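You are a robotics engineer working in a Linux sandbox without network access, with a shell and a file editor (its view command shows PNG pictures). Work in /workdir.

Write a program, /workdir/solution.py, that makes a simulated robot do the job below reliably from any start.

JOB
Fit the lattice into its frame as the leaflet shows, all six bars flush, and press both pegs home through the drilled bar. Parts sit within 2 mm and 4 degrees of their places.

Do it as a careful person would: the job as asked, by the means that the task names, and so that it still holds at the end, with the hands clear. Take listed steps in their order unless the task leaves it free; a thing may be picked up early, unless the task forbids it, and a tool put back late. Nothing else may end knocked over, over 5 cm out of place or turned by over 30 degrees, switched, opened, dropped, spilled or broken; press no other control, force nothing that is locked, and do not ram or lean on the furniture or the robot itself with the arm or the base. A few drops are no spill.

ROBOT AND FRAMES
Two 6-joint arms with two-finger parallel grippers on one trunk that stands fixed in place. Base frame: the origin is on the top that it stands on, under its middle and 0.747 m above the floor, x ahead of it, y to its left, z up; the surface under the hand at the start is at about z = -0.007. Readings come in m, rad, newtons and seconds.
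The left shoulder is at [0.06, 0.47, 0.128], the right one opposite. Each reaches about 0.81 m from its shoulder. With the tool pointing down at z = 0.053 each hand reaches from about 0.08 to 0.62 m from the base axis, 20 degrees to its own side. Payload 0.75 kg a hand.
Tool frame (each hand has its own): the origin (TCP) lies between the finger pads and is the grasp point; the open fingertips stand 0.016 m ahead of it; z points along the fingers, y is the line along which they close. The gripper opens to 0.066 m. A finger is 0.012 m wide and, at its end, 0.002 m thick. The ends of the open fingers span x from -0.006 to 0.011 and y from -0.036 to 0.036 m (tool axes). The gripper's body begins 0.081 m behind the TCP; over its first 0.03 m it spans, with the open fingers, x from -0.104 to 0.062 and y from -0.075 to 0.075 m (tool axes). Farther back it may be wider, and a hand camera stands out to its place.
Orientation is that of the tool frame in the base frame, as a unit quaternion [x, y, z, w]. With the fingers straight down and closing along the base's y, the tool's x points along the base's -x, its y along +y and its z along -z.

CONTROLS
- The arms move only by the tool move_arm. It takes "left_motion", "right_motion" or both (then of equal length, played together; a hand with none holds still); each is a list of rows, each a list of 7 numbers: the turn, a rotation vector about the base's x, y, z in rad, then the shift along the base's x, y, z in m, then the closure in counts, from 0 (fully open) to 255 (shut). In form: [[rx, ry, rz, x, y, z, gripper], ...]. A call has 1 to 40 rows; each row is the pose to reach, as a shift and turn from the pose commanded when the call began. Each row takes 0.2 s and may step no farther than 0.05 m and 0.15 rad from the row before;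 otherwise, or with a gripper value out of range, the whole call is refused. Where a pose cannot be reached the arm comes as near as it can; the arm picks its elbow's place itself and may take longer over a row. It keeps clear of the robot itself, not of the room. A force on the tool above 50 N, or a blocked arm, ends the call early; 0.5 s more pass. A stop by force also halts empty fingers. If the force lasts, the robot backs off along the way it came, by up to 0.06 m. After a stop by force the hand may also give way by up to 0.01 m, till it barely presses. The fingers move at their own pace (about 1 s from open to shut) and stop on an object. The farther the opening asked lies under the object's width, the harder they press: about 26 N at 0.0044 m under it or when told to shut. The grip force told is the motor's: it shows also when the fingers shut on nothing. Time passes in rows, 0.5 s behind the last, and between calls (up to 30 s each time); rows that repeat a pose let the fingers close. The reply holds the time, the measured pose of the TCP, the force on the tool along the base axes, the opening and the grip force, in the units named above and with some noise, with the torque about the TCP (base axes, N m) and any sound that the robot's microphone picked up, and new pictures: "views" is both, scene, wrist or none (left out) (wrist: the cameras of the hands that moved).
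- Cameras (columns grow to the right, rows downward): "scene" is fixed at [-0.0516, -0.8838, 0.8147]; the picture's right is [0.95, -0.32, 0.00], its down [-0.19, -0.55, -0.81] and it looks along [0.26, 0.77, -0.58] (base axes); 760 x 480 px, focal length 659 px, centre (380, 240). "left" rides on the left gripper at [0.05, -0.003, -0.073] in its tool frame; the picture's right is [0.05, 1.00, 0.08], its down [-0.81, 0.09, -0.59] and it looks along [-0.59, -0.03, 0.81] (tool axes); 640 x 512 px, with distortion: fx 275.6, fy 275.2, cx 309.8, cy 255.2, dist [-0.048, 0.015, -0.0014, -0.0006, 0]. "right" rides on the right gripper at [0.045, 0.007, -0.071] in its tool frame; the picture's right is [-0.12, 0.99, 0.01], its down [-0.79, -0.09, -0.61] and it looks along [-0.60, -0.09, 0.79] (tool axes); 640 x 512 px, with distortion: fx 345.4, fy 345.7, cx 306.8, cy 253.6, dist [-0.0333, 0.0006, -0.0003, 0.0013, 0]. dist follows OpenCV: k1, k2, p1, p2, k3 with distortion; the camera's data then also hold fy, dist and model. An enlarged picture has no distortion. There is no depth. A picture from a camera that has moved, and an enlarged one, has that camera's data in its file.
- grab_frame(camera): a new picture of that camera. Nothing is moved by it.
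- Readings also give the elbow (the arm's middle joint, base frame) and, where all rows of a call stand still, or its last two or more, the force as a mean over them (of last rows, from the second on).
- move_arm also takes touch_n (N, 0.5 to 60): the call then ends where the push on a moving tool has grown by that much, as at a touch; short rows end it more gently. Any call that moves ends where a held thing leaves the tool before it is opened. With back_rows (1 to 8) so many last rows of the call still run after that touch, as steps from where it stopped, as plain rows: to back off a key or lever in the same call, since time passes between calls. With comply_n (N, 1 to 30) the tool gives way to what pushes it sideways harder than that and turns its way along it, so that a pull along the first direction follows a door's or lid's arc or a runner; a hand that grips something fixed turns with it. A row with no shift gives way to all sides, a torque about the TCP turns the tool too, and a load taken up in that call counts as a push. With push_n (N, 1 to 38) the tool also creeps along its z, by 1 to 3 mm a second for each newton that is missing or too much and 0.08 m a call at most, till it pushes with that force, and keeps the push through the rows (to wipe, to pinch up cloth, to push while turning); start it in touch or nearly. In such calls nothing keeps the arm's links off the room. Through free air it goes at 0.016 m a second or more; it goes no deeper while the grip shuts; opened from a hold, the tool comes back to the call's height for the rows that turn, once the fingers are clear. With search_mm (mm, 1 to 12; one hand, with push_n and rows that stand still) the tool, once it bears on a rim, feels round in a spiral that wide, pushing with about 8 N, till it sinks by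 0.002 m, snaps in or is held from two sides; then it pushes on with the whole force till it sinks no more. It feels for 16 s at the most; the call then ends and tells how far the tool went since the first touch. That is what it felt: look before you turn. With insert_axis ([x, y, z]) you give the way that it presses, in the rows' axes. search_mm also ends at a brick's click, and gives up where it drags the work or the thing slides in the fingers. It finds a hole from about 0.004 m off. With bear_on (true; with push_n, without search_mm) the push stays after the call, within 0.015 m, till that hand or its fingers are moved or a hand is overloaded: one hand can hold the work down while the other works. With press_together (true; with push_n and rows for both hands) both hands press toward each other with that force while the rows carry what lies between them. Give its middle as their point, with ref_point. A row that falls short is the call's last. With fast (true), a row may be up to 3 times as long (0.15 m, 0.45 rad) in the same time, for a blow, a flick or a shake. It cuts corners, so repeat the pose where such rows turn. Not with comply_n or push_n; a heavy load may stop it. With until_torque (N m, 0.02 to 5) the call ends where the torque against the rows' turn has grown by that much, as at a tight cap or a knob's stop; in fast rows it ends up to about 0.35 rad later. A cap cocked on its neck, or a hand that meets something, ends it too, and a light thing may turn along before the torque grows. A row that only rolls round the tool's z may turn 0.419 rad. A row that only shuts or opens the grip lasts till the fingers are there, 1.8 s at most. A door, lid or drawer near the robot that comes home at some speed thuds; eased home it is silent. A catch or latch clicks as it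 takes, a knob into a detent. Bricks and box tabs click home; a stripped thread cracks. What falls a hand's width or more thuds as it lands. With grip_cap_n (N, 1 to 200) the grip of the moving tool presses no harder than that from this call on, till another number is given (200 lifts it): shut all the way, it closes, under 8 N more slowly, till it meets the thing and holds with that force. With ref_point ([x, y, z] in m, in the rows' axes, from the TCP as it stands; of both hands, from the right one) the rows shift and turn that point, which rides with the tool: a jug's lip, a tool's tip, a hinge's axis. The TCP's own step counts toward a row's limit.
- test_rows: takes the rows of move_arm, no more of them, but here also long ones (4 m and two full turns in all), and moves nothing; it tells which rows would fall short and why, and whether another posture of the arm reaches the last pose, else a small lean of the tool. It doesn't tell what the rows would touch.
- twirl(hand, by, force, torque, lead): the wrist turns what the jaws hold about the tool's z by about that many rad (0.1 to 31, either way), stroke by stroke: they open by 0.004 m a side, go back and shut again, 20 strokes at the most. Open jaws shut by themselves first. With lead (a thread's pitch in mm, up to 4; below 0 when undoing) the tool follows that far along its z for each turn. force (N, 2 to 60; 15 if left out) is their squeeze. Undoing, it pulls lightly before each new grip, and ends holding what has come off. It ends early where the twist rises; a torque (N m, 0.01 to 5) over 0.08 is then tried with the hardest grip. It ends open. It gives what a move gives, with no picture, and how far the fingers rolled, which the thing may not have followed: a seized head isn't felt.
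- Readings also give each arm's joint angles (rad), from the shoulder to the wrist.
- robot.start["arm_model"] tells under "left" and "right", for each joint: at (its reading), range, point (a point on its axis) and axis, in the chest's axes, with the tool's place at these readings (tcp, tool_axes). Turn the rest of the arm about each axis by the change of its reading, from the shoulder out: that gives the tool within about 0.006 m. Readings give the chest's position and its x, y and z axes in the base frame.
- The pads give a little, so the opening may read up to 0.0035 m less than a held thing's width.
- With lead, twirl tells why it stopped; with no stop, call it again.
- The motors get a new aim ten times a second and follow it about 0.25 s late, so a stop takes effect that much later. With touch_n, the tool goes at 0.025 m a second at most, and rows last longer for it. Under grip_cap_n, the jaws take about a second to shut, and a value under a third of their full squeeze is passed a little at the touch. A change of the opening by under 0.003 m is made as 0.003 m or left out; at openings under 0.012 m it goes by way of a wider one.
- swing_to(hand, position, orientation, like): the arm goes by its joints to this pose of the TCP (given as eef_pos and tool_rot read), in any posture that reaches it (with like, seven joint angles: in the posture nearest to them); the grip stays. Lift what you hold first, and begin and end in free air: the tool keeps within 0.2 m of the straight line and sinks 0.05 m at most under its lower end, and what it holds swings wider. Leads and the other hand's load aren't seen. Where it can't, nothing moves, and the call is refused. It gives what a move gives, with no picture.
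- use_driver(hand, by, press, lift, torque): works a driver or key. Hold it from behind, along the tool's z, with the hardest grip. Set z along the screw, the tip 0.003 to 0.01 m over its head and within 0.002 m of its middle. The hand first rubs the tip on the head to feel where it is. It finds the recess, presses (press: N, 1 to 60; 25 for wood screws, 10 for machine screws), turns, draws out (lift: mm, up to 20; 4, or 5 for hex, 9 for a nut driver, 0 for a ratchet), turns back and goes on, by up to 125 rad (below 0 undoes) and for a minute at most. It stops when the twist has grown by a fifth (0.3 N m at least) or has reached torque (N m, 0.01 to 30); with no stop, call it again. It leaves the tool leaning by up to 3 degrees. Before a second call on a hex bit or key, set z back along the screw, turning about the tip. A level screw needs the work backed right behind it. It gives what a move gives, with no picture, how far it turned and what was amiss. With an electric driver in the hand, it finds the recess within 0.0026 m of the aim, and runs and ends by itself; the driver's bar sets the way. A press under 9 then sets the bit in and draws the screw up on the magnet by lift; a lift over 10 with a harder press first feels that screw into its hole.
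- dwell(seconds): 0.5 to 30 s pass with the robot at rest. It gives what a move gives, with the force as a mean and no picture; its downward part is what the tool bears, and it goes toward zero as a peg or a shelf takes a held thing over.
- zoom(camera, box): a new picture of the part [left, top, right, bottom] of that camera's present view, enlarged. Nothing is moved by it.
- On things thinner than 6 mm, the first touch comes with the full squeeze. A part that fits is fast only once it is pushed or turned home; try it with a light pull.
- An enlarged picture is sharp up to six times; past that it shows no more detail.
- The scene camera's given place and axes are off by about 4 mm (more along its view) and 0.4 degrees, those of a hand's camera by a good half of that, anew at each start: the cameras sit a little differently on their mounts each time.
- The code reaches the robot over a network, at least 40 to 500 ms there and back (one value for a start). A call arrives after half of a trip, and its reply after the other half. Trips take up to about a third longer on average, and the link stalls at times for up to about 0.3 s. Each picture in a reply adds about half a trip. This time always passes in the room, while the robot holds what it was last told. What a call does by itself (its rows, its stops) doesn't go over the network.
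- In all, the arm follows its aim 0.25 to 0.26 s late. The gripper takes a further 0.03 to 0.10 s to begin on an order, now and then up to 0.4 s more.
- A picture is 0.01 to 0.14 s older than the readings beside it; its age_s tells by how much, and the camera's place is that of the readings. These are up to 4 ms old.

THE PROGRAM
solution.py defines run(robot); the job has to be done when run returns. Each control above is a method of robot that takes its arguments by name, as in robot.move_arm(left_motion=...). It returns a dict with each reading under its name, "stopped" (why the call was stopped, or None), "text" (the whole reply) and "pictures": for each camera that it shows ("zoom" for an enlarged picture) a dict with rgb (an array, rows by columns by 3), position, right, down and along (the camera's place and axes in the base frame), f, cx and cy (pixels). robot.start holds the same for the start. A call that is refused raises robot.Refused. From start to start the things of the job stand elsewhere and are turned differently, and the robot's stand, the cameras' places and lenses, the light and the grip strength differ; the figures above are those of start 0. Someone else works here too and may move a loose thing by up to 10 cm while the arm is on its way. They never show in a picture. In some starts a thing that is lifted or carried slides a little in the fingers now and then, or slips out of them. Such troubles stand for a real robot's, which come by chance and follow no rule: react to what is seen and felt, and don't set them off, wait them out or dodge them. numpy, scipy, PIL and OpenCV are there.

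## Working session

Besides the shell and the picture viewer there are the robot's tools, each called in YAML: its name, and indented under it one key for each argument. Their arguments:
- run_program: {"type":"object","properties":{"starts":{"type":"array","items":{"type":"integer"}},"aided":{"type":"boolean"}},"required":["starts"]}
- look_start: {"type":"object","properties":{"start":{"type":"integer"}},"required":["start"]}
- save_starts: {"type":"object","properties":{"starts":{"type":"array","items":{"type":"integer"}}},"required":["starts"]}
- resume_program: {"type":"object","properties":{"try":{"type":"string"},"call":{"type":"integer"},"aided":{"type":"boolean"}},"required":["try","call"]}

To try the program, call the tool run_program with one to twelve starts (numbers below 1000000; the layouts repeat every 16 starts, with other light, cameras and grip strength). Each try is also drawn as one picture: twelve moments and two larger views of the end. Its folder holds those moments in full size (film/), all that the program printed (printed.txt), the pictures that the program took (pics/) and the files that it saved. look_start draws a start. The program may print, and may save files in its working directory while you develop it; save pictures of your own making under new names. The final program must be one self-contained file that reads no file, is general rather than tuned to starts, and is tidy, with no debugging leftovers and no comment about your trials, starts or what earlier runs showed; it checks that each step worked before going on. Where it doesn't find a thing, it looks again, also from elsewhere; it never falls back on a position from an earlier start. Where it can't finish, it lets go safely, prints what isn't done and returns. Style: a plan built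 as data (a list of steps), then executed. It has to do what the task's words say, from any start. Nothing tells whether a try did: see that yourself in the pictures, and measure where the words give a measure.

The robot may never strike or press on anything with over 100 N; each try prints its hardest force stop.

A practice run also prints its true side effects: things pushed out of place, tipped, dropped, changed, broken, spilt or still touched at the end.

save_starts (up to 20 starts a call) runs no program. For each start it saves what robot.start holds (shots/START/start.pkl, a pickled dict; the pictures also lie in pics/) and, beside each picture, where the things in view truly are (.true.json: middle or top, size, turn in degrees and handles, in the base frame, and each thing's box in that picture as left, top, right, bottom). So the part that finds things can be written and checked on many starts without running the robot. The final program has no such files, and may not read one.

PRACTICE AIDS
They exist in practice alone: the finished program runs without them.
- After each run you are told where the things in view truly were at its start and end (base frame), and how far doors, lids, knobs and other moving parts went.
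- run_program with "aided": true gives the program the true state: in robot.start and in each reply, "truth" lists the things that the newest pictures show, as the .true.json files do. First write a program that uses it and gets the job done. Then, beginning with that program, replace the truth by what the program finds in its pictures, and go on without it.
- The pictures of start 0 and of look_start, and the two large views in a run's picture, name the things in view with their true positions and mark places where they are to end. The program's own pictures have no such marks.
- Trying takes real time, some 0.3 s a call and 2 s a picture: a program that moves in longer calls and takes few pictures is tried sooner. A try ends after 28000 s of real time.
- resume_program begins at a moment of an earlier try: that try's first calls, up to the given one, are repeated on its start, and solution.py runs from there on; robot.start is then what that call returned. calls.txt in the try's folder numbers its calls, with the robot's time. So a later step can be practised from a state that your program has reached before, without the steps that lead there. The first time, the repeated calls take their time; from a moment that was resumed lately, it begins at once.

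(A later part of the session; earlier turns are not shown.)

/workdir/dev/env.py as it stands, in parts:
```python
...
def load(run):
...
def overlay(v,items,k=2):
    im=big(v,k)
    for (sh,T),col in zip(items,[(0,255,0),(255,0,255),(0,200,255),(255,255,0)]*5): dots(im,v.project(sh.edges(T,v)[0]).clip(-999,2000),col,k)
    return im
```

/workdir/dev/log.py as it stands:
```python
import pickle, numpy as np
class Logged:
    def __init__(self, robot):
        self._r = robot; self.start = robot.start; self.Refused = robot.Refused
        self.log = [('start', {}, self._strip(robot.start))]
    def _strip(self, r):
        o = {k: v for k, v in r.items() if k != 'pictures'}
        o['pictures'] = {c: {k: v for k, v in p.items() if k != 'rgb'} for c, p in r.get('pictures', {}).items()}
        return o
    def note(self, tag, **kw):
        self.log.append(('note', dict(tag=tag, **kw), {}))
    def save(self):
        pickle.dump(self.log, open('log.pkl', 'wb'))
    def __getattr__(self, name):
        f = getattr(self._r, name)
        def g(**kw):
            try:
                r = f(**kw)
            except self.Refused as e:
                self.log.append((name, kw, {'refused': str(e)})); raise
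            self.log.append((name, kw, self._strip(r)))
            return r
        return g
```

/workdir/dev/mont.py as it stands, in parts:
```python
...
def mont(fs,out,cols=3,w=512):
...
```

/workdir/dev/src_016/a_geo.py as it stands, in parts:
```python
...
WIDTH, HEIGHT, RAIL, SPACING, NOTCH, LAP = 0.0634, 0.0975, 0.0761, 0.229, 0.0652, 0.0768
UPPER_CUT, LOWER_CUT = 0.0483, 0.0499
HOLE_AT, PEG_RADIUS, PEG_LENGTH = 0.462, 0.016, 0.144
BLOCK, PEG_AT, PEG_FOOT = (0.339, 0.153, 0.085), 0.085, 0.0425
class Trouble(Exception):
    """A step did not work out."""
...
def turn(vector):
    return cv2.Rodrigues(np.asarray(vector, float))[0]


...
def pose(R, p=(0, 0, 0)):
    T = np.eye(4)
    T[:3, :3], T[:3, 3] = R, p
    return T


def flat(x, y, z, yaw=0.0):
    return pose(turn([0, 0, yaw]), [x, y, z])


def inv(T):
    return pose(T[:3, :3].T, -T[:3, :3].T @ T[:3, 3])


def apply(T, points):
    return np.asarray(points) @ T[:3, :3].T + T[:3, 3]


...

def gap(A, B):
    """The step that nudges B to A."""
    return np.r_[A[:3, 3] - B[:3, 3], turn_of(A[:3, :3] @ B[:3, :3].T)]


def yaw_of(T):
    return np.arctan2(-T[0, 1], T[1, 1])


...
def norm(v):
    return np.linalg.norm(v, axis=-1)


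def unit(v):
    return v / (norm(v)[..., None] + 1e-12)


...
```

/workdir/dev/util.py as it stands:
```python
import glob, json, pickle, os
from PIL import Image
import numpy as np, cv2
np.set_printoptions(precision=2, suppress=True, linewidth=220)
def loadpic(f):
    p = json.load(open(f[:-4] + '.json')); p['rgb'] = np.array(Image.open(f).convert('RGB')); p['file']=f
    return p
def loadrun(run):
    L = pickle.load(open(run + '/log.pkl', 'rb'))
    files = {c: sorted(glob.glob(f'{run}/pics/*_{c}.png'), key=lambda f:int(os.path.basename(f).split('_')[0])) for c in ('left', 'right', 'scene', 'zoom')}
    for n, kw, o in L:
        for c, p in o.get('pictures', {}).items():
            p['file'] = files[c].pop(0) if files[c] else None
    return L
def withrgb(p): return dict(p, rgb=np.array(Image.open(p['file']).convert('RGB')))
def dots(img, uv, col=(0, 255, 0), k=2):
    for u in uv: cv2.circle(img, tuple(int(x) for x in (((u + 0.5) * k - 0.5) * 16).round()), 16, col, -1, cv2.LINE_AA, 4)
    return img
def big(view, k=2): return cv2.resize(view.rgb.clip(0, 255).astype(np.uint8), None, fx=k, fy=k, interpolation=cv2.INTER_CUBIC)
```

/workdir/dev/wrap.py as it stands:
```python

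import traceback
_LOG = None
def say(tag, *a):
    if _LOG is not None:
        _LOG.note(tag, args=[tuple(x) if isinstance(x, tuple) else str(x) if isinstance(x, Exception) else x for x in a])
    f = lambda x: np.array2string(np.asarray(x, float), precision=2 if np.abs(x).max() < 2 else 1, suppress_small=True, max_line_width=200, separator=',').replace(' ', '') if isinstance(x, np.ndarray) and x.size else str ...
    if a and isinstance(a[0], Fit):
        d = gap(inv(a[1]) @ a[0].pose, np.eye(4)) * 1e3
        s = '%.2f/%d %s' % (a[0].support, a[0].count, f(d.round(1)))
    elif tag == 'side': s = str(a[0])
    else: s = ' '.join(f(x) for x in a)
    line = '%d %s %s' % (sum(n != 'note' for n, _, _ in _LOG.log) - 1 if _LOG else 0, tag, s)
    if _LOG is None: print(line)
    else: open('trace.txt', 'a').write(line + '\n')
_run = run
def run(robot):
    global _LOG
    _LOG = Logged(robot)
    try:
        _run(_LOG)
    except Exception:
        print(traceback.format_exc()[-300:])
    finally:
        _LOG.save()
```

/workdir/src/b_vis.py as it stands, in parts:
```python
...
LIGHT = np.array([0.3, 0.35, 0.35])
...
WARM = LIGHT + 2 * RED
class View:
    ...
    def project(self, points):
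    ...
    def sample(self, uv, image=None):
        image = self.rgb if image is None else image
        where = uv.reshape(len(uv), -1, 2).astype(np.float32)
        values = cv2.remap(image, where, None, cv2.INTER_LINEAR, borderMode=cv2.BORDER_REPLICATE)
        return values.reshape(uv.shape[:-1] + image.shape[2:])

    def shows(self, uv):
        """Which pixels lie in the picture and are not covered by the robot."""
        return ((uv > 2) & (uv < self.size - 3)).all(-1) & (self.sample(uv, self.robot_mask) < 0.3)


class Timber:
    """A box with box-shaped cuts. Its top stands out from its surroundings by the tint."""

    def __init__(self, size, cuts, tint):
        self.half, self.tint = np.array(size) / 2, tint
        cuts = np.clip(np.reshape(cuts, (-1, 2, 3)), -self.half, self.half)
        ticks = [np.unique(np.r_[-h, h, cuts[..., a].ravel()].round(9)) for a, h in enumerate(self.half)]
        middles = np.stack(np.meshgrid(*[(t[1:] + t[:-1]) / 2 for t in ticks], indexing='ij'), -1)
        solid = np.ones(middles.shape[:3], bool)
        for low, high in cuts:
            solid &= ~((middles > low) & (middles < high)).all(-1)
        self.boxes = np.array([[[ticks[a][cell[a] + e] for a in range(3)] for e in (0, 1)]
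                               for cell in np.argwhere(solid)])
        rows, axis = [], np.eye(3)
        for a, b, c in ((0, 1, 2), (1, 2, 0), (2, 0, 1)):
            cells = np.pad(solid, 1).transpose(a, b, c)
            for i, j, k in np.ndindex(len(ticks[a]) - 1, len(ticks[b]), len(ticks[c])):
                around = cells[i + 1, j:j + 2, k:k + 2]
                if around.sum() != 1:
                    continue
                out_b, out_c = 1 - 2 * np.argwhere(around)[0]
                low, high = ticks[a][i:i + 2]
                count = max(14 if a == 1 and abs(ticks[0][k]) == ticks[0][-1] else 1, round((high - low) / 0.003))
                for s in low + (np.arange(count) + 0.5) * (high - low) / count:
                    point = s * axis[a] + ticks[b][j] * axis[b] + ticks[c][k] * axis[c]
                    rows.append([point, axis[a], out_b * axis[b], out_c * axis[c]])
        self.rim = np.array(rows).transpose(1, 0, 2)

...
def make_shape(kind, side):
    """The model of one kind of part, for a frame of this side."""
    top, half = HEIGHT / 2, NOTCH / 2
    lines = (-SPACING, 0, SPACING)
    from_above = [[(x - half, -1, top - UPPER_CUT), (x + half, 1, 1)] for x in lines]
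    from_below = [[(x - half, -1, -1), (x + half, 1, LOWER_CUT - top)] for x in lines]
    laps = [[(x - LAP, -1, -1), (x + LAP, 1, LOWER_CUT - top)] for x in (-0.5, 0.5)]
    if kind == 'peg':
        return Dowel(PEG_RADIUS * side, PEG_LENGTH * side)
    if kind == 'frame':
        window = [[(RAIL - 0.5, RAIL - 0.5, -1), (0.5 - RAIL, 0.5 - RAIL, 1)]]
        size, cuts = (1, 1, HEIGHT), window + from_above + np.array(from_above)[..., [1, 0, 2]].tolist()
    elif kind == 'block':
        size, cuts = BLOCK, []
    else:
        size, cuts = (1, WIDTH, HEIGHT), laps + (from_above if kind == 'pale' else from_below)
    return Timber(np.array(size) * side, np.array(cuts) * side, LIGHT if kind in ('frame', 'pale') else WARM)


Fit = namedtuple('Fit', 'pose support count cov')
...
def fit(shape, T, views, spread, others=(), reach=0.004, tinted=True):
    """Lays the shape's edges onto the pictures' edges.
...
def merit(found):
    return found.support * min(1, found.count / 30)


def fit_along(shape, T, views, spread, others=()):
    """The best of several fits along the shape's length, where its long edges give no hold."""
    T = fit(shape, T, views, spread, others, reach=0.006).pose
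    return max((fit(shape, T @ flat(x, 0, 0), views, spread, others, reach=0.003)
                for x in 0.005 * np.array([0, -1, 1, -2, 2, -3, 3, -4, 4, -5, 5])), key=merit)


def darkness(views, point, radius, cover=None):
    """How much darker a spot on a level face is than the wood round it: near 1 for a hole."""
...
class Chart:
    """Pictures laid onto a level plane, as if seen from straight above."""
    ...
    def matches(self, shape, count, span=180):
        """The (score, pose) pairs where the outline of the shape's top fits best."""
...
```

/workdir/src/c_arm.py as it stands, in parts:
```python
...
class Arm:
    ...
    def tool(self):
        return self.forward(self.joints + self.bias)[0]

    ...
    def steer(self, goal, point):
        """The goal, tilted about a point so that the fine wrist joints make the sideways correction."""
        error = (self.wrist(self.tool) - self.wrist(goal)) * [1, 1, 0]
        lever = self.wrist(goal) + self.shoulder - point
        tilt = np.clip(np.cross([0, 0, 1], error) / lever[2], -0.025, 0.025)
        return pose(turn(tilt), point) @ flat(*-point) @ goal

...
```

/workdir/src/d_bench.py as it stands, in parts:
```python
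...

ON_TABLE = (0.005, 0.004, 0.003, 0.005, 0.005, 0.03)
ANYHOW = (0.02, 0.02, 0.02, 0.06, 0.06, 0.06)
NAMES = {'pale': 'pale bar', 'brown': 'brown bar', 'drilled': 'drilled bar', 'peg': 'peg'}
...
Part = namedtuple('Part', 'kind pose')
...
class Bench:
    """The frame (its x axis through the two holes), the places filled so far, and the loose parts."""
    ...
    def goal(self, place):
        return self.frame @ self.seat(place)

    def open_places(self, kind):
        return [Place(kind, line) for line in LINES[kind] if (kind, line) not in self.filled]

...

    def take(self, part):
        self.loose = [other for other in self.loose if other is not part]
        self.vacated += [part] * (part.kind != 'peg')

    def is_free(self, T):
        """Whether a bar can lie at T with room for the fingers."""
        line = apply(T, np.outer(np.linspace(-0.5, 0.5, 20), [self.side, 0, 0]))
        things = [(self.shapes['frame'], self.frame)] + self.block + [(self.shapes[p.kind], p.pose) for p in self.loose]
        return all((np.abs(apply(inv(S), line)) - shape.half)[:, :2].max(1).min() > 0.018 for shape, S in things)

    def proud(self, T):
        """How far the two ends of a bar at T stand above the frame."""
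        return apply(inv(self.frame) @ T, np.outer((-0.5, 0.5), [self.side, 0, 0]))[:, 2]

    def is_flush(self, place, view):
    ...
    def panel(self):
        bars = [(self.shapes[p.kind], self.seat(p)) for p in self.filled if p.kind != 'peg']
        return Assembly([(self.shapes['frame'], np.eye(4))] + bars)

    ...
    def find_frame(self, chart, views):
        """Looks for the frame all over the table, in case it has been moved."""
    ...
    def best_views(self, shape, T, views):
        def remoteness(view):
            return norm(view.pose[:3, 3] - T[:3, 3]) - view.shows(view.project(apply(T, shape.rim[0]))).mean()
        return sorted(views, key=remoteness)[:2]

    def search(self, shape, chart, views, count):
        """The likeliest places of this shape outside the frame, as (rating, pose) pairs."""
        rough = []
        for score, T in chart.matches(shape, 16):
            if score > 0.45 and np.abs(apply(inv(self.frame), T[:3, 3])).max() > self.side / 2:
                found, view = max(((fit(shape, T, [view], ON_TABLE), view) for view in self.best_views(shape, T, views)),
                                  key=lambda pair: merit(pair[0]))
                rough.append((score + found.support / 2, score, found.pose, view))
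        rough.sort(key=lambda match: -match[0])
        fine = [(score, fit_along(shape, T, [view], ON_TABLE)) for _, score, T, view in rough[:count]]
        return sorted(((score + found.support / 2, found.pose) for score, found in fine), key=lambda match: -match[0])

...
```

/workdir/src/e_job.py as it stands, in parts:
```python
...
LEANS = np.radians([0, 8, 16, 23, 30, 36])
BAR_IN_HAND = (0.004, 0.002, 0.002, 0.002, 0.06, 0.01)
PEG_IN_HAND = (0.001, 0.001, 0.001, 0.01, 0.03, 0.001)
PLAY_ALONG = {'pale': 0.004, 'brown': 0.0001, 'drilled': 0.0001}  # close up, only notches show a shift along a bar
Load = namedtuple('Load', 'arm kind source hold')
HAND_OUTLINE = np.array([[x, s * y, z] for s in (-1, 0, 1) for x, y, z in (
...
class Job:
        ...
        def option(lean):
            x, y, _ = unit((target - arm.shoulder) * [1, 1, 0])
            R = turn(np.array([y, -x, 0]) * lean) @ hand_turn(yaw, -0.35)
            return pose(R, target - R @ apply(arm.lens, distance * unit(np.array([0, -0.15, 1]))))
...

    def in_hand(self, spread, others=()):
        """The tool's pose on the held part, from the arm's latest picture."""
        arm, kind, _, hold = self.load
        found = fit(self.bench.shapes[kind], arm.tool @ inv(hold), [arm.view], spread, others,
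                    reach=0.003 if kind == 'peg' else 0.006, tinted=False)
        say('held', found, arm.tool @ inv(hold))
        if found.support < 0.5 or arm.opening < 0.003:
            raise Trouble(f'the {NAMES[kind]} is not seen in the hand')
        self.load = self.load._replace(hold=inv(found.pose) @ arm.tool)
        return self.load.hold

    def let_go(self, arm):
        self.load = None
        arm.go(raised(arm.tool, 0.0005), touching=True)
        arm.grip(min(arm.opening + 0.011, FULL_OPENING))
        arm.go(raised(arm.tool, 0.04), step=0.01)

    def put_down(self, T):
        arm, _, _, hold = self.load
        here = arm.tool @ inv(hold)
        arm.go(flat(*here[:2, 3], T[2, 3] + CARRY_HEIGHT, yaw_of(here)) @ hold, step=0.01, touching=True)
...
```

View /workdir/v/m.png

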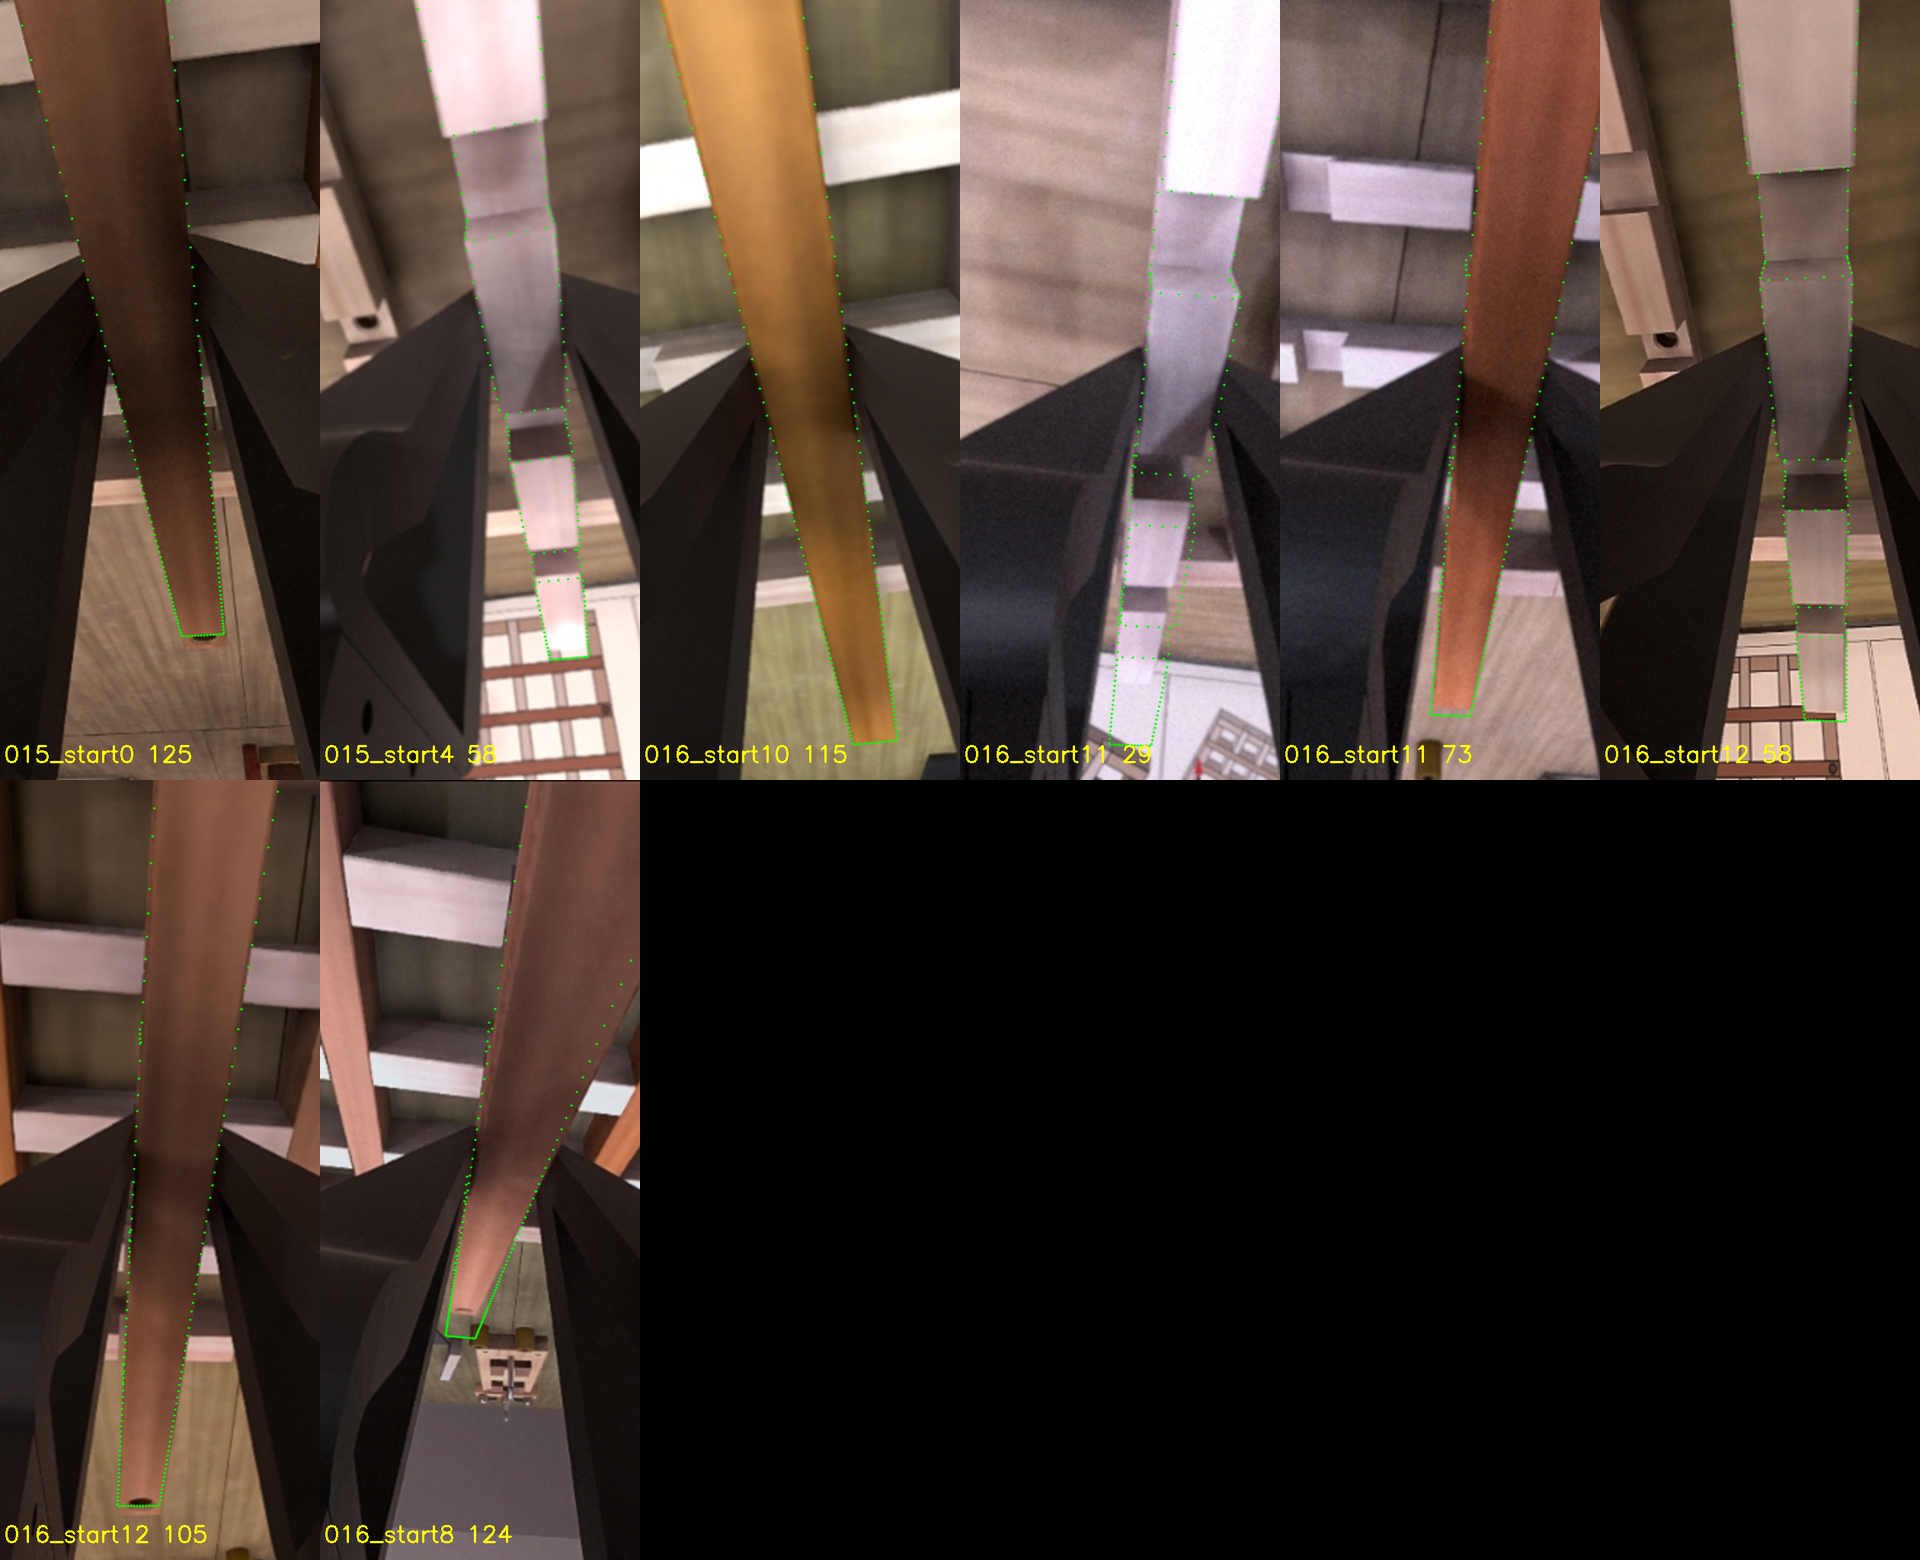

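```bash
cd /workdir && python3 - <<'E'
def sub(f,a,b):
    s=open(f).read(); assert s.count(a)==1,(f,a,s.count(a)); open(f,'w').write(s.replace(a,b))
A,B,C,D,J='src/a_geo.py','src/b_vis.py','src/c_arm.py','src/d_bench.py','src/e_job.py'
sub(A,'HOLE_AT, PEG_RADIUS, PEG_LENGTH = 0.462, 0.016, 0.144','HOLE_AT, HOLE_RADIUS, PEG_RADIUS, PEG_LENGTH = 0.462, 0.019, 0.016, 0.144')
sub(A,'''def gap(A, B):''','''def about(point, vector):
    """The motion that turns about a point."""
    return pose(turn(vector), point - turn(vector) @ point)


def gap(A, B):''')
sub(B,'''    """A box with box-shaped cuts. Its top stands out from its surroundings by the tint."""

    def __init__(self, size, cuts, tint):''','''    """A box with box-shaped cuts and round holes. Its top stands out from its surroundings by the tint."""

    def __init__(self, size, cuts, holes, tint):''')
sub(B,'''        self.rim = np.array(rows)''','''        for (x, radius), angle in itertools.product(holes, np.arange(14) * np.pi / 7):
            outward, along, up = turn([0, 0, angle])
            rows.append([radius * outward + [x, 0, self.half[2]], along, up, -outward])
        self.rim = np.array(rows)''')
sub(B,'''    return Timber(np.array(size) * side, np.array(cuts) * side, LIGHT if kind in ('frame', 'pale') else WARM)''',
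'''    holes = [(x, HOLE_RADIUS) for x in (-HOLE_AT, HOLE_AT) if kind == 'drilled']
    return Timber(*[np.array(x) * side for x in (size, cuts, holes)], LIGHT if kind in ('frame', 'pale') else WARM)''')
sub(C,"return pose(turn(tilt), point) @ flat(*-point) @ goal","return about(point, tilt) @ goal")
E
cat > dev/t14.py <<'E'
from env import *
import env
for run in sorted(glob.glob('runs/016_start*')):
    try: job,V=load(run); L=job.L
    except Exception as e: continue
    kind='pale'; o=[]; pg=[]
    for v in V:
        tags=[n['tag'] for n in v.notes]
        for n in v.notes:
            t=n['tag']
            if t=='bar' and kind=='drilled' and 'holes' in tags:
                T=n['args'][0][0]
                for x in (-HOLE_AT,HOLE_AT):
                    g=np.stack(np.meshgrid(np.linspace(-.027,.027,55)+x,np.linspace(-.027,.027,55),[HEIGHT/2]),-1)[:,:,0]*L
                    uv=v.project(apply(T,g))
                    if not v.shows(uv[[0,-1]]).all(): continue
                    im=v.sample(uv)[...,0]; m=im<(np.percentile(im,5)+np.percentile(im,75))/2
                    o.append('r%.4f x%.4f'%(np.sqrt(m.sum()/np.pi)*0.001,g[m][:,0].mean()/L))
            if t=='held' and kind=='peg':
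                f=Fit(*n['args'][0]); d=gap(inv(n['args'][1])@f.pose,np.eye(4))*1e3; pg.append('%.2f/%d(x%.1f z%.1f p%d)'%(f.support,f.count,d[0],d[2],d[4]))
            if t=='plan': kind=n['args'][0]
    print(run[5:],o,' '.join(pg))
E
python3 dev/t14.py
```

```text
016_start10 ['r0.0170 x-0.4630', 'r0.0162 x0.4632'] 0.97/31(x-0.1 z0.2 p0) 1.00/30(x-0.1 z0.1 p-2) 0.97/31(x-0.1 z0.0 p-2) 0.79/23(x-0.4 z-0.1 p3) 0.89/25(x0.1 z0.3 p-3)
016_start11 ['r0.0163 x-0.4637', 'r0.0159 x0.4621'] 0.95/20(x0.5 z0.5 p-7) 0.95/20(x-0.0 z0.1 p-1) 0.84/16(x0.1 z-0.1 p0) 0.80/16(x0.3 z0.2 p-2)
016_start12 ['r0.0167 x-0.4641', 'r0.0173 x0.4627'] 0.95/37(x0.4 z1.2 p1) 0.95/36(x-0.1 z0.2 p-1)
016_start13 ['r0.0168 x-0.4625', 'r0.0165 x0.4617'] 0.94/33(x-0.1 z0.5 p1) 0.97/32(x-0.2 z0.1 p0) 0.86/36(x0.1 z0.5 p18) 0.79/31(x-0.1 z0.2 p7)
016_start14 [] 
016_start15 ['r0.0172 x-0.4632', 'r0.0175 x0.4636'] 1.00/25(x0.6 z0.9 p0) 0.92/23(x-0.1 z0.1 p1) 0.88/23(x0.9 z0.8 p-8) 0.91/21(x0.0 z0.2 p-1)
016_start8 ['r0.0174 x-0.4634', 'r0.0170 x0.4629'] 0.94/33(x-0.3 z0.6 p4) 0.97/34(x-0.4 z0.3 p3) 0.89/34(x0.3 z0.2 p-1) 0.86/31(x-0.0 z0.1 p0)
016_start9 ['r0.0169 x-0.4636', 'r0.0164 x0.4628', 'r0.0169 x-0.4629', 'r0.0166 x0.4619'] 0.96/25(x0.5 z0.5 p-8) 0.92/23(x-0.0 z0.1 p0) 0.88/22(x1.0 z0.7 p-13) 0.88/21(x-0.1 z0.1 p0)
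```

```bash
cd /workdir && sed -i 's/0.462, 0.019, 0.016, 0.144/0.462, 0.0168, 0.016, 0.144/' src/a_geo.py && grep -h "pegs\|TROUBLE" runs/016_start{8,11,12}/trace.txt | cut -c1-80; cat > dev/t15.py <<'E'
from env import *
import env
env.say=lambda *a:0
for run in ['runs/016_start8','runs/016_start11','runs/016_start12']:
    job,V=load(run); L=job.L
    block,peg=make_shape('block',L),make_shape('peg',L); T=None
    for i,v in enumerate(V):
        for n in v.notes:
            if n['tag']=='block' and isinstance(n['args'][0],tuple): T=n['args'][0][0]
            if n['tag']=='pegs' and T is not None:
                o=[]
                middle = (PEG_FOOT + PEG_LENGTH / 2 - BLOCK[2] / 2) * L
                for w in V[i-9:i-4]:
                    B=fit(block,T,[w],ON_TABLE)
                    ps=[fit(peg,B.pose@flat(x*L,0,middle),[w],[0.0005]*3+[0.01]*3,[(block,B.pose)],reach=0.001) for x in (-PEG_AT,PEG_AT)]
                    o.append('el%d %.2f: '%(np.degrees(np.arcsin(unit(w.pose[:3,3]-T[:3,3])[2])),B.support)+' '.join('%.2f/%d'%(p.support,p.count) for p in ps))
                print(run,v.call,' | '.join(o))
E
python3 dev/t15.py
```

```text
21 pegs [0.94,0.94]
28 TROUBLE the left arm stopped: stopped in row 4 (left hand): the held thing le
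42 pegs [0.59,0.59]
179 TROUBLE the peg is not where it was
190 pegs [0.91,0.17]
21 pegs [0.83,0.65]
143 TROUBLE the peg is not where it was
154 pegs [0.54,0.3]
21 pegs [0.69,0.69]
143 TROUBLE the peg is not where it was
154 pegs [0.57,0.76]
157 TROUBLE the peg is not where it was
171 pegs [0.54,0.76]
174 TROUBLE the peg is not where it was
188 pegs [0.5,0.67]
runs/016_start8 190 el35 0.93: 0.85/23 0.19/5 | el43 0.87: 0.96/26 0.15/4 | el52 0.87: 0.00/0 0.12/1 | el58 1.00: 0.93/25 0.22/6 | el58 0.90: 0.85/23 0.07/2
runs/016_start11 154 el42 0.92: 0.00/0 0.07/2 | el53 0.82: 0.00/0 0.00/0 | el62 0.94: 1.00/27 0.26/7 | el65 0.98: 0.96/26 0.41/11 | el61 0.00: 0.00/0 0.00/0
runs/016_start12 154 el49 0.94: 0.22/6 1.00/27 | el63 0.98: 0.44/12 1.00/27 | el81 1.00: 0.74/20 0.81/22 | el78 1.00: 0.00/0 0.00/0 | el67 0.00: 0.00/0 0.00/0
runs/016_start12 171 el48 0.93: 0.22/6 0.89/24 | el63 0.98: 0.30/8 1.00/27 | el82 1.00: 0.74/20 0.70/19 | el79 1.00: 0.00/0 0.00/0 | el67 0.00: 0.00/0 0.00/0
runs/016_start12 188 el48 0.95: 0.33/9 0.93/25 | el63 0.97: 0.37/10 1.00/27 | el81 1.00: 0.70/19 0.81/22 | el78 0.92: 0.00/0 0.00/0 | el67 0.00: 0.00/0 0.00/0
```

```bash
cd /workdir && python3 - <<'E'
def sub(f,a,b):
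    s=open(f).read(); assert s.count(a)==1,(f,a,s.count(a)); open(f,'w').write(s.replace(a,b))
def cut(f,a,b,new):
    s=open(f).read(); i=s.index(a); j=s.index(b,i) if b else len(s); open(f,'w').write(s[:i]+new+s[j:])
A,B,C,D,J='src/a_geo.py','src/b_vis.py','src/c_arm.py','src/d_bench.py','src/e_job.py'
sub(D,'''ON_TABLE = (0.005, 0.004, 0.003, 0.005, 0.005, 0.03)
''','''# How far a pose may be off: along, across and up in m, then roll, pitch and yaw in rad.
ON_TABLE = (0.005, 0.004, 0.003, 0.005, 0.005, 0.03)
PROPPED = (0.005, 0.004, 0.006, 0.01, 0.06, 0.03)
''')
cut(D,'    def search(',None,'''    def runs_along_panel(self, T):
        """Whether a bar at T would be one of the frame's rails or of the bars that are in."""
        lines = [flat(0, 0, 0, n * np.pi / 2) @ flat(0, (1 - RAIL) / 2 * self.side, 0) for n in range(4)]
        lines += [at for _, at in self.panel().members[1:]]
        return any(np.abs(apply(inv(self.frame @ S), self.ends(T))[:, 1]).max() < 0.012 for S in lines)

    def search(self, shape, chart, views, count, spread=ON_TABLE):
        """The likeliest places of a loose thing of this shape, as (rating, pose) pairs."""
        rough = []
        for score, T in chart.matches(shape, 20):
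            inside = np.abs(apply(inv(self.frame), T[:3, 3])).max() < self.side / 2
            if score < 0.45 or inside and (spread is ON_TABLE or self.runs_along_panel(T)):
                continue
            pair = self.best_views(shape, T, views)
            found, used = max(((fit(shape, T, used, spread), used)
                               for used in ([pair[:1], pair[1:]] if spread is ON_TABLE else [pair])),
                              key=lambda option: merit(option[0]))
            rough.append((score + found.support / 2, score, found.pose, used))
        rough.sort(key=lambda match: -match[0])
        fine = [(score, fit_along(shape, T, used, spread)) for _, score, T, used in rough[:count]]
        return sorted(((score + found.support / 2, found.pose) for score, found in fine), key=lambda match: -match[0])

    def sort_of(self, kind, T, views):
        """Tells the drilled bar from the other brown ones."""
        if kind == 'pale':
            return kind
        holes = sum(max(darkness(views, apply(T, [x * self.side + shift, 0, self.height / 2]), HOLE_RADIUS * self.side)
                        for shift in np.linspace(-0.006, 0.006, 7)) for x in (-HOLE_AT, HOLE_AT))
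        say('holes', round(holes, 2))
        return 'drilled' if holes > 0.45 else 'brown'

    def take_stock(self, views):
        """Finds the frame and the loose parts in pictures of the whole table."""
        def chart_at(level):
            return Chart(views, self.frame[2, 3] + level * self.height, (-0.1, -0.72), (0.7, 0.78))

        chart = chart_at(0.5)
        self.find_frame(chart, views)
        self.loose, self.block = [], []
        for kinds in (['pale'], ['brown', 'drilled']):
            missing = self.find_bars(kinds, chart, views, ON_TABLE)
            for level in (1, 1.5):
                missing = missing and self.find_bars(kinds, chart_at(level), views, PROPPED)
        self.find_pegs(chart, views)

    def find_bars(self, kinds, chart, views, spread):
        """Notes the bars of these kinds that the chart shows. Gives how many are still missing."""
        missing = sum(len(self.open_places(kind)) for kind in kinds) - sum(p.kind in kinds for p in self.loose)
        for rating, T in self.search(self.shapes[kinds[0]], chart, views, missing + 2, spread) if missing else []:
            say('candidate', kinds[0], round(rating, 2), T[:3, 3], round(yaw_of(T), 2), self.proud(T) * 1e3)
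            if missing and rating > 1.08 and all(norm(gap(T, part.pose)[:3]) > 0.02 for part in self.loose):
                kind = self.sort_of(kinds[0], T, views)
                seated = [place for place in self.open_places(kind)
                          if norm(gap(self.goal(place), T)[:3]) < 0.003 and self.proud(T).max() < 0.002]
                self.filled += seated
                self.loose += [] if seated else [Part(kind, T)]
                missing -= 1
        return missing

    def find_pegs(self, chart, views):
        """Notes the block and its pegs. Only a slanting view tells a peg from an empty hole."""
        block, options = self.shapes['block'], []
        slots = [flat(x * self.side, 0, (PEG_FOOT + PEG_LENGTH / 2 - BLOCK[2] / 2) * self.side) for x in (-PEG_AT, PEG_AT)]
        for rating, T in self.search(block, chart, views, 3):
            support = np.zeros(2)
            for view in views:
                if 0.5 < unit(view.pose[:3, 3] - T[:3, 3])[2] < 0.92:
                    seen = fit(block, T, [view], ON_TABLE).pose
                    support = np.maximum(support, [self.fit_peg(seen @ slot, view, seen).support for slot in slots])
            options.append((rating + support.max() / 2, T, support))
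            say('candidate', 'block', round(rating, 2), T[:3, 3], support)
        if options:
            _, T, support = max(options, key=lambda option: option[0])
            self.block = [(block, T)]
            self.loose += [Part('peg', T @ slot) for slot, seen in zip(slots, support) if seen > 0.65]

    def fit_peg(self, T, view, block, reach=0.001, tinted=True):
        return fit(self.shapes['peg'], T, [view], [0.0005] * 3 + [0.01] * 3, [(self.shapes['block'], block)], reach, tinted)

    def move_block(self, T):
        """Notes a new pose of the block, with its pegs. Gives the motion."""
        (shape, old), = self.block
        motion = T @ inv(old)
        self.block = [(shape, T)]
        self.loose = [Part('peg', motion @ part.pose) if part.kind == 'peg' else part for part in self.loose]
        return motion
''')
sub(D,'''    def proud(self, T):
        """How far the two ends of a bar at T stand above the frame."""
        return apply(inv(self.frame) @ T, np.outer((-0.5, 0.5), [self.side, 0, 0]))[:, 2]
''','''    def ends(self, T):
        return apply(T, np.outer((-0.5, 0.5), [self.side, 0, 0]))

    def proud(self, T):
        """How far the two ends of a bar at T stand above the frame."""
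        return apply(inv(self.frame), self.ends(T))[:, 2]
''')
sub(D,"line = apply(T, np.outer(np.linspace(-0.5, 0.5, 20), [self.side, 0, 0]))","line = np.linspace(*self.ends(T), 20)")
sub(D,'''    def take(self, part):
        self.loose = [other for other in self.loose if other is not part]
        self.vacated += [part] * (part.kind != 'peg')
''','''    def take(self, T):
        """Strikes the part at T off the loose ones."""
        part = min(self.loose, key=lambda part: norm(gap(part.pose, T)[:3]))
        self.loose = [other for other in self.loose if other is not part]
        self.vacated += [T] * (part.kind != 'peg')
''')

cut(J,'    def in_hand(','    def let_go(','''    def in_hand(self, spread, others=()):
        """The tool's pose on the held part, which may have slid or pivoted, from the arm's latest picture."""
        arm, kind, _, hold = self.load
        best, best_rating = None, -1
        for slide, pivot in SLIPS:
            guess = arm.tool @ about(PAD, [0, 0.08 * pivot, 0]) @ inv(hold) @ flat(0, 0, 0.004 * slide)
            found = fit(self.bench.shapes[kind], guess, [arm.view], spread, others,
                        reach=0.003 if kind == 'peg' else 0.006, tinted=False)
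            rating = found.support * (1 - 2 * (abs(slide) + abs(pivot)) / max(found.count, 1))
            if rating > best_rating:
                best, best_rating = found, rating
            if best.support > 0.92:
                break
        say('held', best, arm.tool @ inv(hold))
        if best_rating < 0.55 or arm.opening < 0.003:
            raise Trouble(f'the {NAMES[kind]} is not seen in the hand')
        self.load = self.load._replace(hold=inv(best.pose) @ arm.tool)
        return self.load.hold

''')
sub(J,'BAR_IN_HAND = (0.004, 0.002, 0.002, 0.002, 0.06, 0.01)','BAR_IN_HAND = (0.004, 0.001, 0.002, 0.002, 0.06, 0.006)')
sub(J,"Load = namedtuple",'''SLIPS = sorted(itertools.product(range(-1, 5), range(-5, 6)), key=lambda slip: abs(slip[0]) + abs(slip[1]))
PAD = np.array([0.002, 0, 0.008])  # the middle of the grip, in the tool's frame
Load = namedtuple''')
E
cat > dev/t13.py <<'E'
from env import *
import env
env.say=lambda *a:0
class FA: pass
ims=[]
for run in sorted(glob.glob('runs/01[56]_start*')):
    try: job,V=load(run); L=job.L
    except Exception as e: continue
    b=job.bench=Bench(job.FT,L,V[:18]); kind='pale'; o=[]; first=False; t0=time.time()
    for v in V:
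        tags=[n['tag'] for n in v.notes]
        for n in v.notes:
            t=n['tag']
            if t=='grasp': first=True
            if t=='frame': b.frame=n['args'][0][0]
            if t=='held':
                G=n['args'][1]; a=FA(); a.tool=v.tool; a.view=v; a.opening=0.01
                job.load=Load(a,kind,None,inv(G)@v.tool if first else job.load.hold); G=v.tool@inv(job.load.hold)
                sp=PEG_IN_HAND if kind=='peg' else BAR_IN_HAND if 'ends' in tags else (PLAY_ALONG[kind],*BAR_IN_HAND[1:])
                R=[]; env.say=lambda t,f,g:R.append(f)
                try: job.in_hand(sp,[(b.panel(),b.frame)]*('frame' not in tags))
                except Trouble as e: print(e)
                f=R[0]; d=gap(inv(G)@f.pose,np.eye(4))*1e3; old=Fit(*n['args'][0])
                if f.support<(0.75 if kind=='peg' else 0.88) or abs(d[4])>60 or abs(d[2])>3:
                    o.append('%d %s%s %.2f>%.2f x%.1f y%.1f z%.1f p%d w%d'%(v.call,kind[:2],v.arm.name[0].upper(),old.support,f.support,d[0],d[1],d[2],d[4],d[5])+(' e%s'%(b.proud(f.pose)*1e3).round() if 'frame' not in tags else ''))
                first=False
            if t=='plan': kind=n['args'][0]
    env.say=lambda *a:0
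    print(run[5:],round(time.time()-t0),' | '.join(o))
E
python3 dev/t13.py
```

```text
015_start0 1 125 drR 0.43>0.95 x0.0 y0.4 z4.4 p-8 w17
015_start1 2 104 drL 0.86>0.94 x0.0 y-0.1 z-3.9 p113 w0
015_start2 1 135 peL 0.64>0.67 x0.0 y0.1 z-0.0 p-2 w0
015_start3 4 95 brL 0.92>0.99 x-1.0 y-0.1 z-1.0 p78 w-9 e[22. 10.] | 97 brL 0.57>0.86 x-0.0 y0.0 z-0.6 p15 w0 | 129 brL 0.59>0.94 x0.1 y0.0 z4.2 p47 w-10 e[35. 37.] | 178 brR 0.90>1.00 x-1.5 y-0.2 z6.0 p21 w-8 e[24. 23.]
015_start4 1 
015_start5 0 
016_start10 1 186 peL 0.79>0.94 x-0.7 y0.3 z3.4 p1 w0 | 188 peL 0.89>0.89 x-0.1 y0.1 z-0.9 p-62 w0
016_start11 6 29 paL 0.55>0.86 x0.3 y-0.1 z-5.0 p100 w0 | 32 paL 0.89>0.90 x0.2 y0.1 z2.8 p-115 w1 e[-0. -0.] | 73 brL 0.74>0.99 x-0.0 y-0.4 z-1.0 p67 w4 | 77 brL 1.00>0.93 x-1.2 y0.4 z0.0 p-80 w-5 e[-1.  1.] | 162 peL 0.84>1.00 x1.2 y-0.0 z0.1 p-80 w0
016_start12 0 
016_start13 1 32 paL 0.97>0.96 x-0.2 y-0.2 z2.6 p-86 w-7 e[ 0. 25.] | 155 peL 0.86>0.93 x1.1 y-0.1 z0.6 p-65 w0 | 157 peL 0.79>0.79 x-1.1 y0.1 z0.1 p90 w0
016_start14 1 108 brL 0.47>0.99 x-0.6 y0.1 z12.3 p-19 w-1 e[ 9. 14.] | 143 brL 0.59>0.95 x0.3 y0.2 z17.3 p-21 w-6 e[ 9. 13.] | 169 brR 0.99>0.99 x1.4 y0.3 z6.0 p6 w0 e[22. 24.]
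016_start15 1 107 drR 0.88>0.94 x0.1 y-0.2 z4.6 p6 w4 | 151 peL 0.88>1.00 x1.0 y-0.1 z-0.2 p-76 w0
016_start8 2 124 drL 0.85>0.95 x0.0 y-0.1 z-2.8 p69 w0 | 130 drL 0.83>0.93 x-0.1 y0.2 z8.3 p-96 w-2
016_start9 2 
```

```bash
cd /workdir && cat > dev/t16.py <<'E'
from env import *
ims=[]
for run,calls in (('016_start10',(186,)),('016_start11',(162,)),('016_start13',(155,)),('016_start15',(151,)),('015_start2',(135,)),('016_start12',range(120,128))):
    job,V=load('runs/'+run); sh=make_shape('peg',job.L)
    for v in V:
        for n in v.notes:
            if n['tag']=='held' and v.call in calls:
                T=n['args'][0][0]; u=(v.project(T[:3,3])*4).astype(int)
                v.rgb=255*(v.rgb/255)**0.6
                ims.append(overlay(v,[(sh,T)],4)[u[1]-260:u[1]+260,u[0]-160:u[0]+160].copy())
mont(ims[:6],'v/m.png',6,320)
E
python3 dev/t16.py
```

```text
(no output)
```

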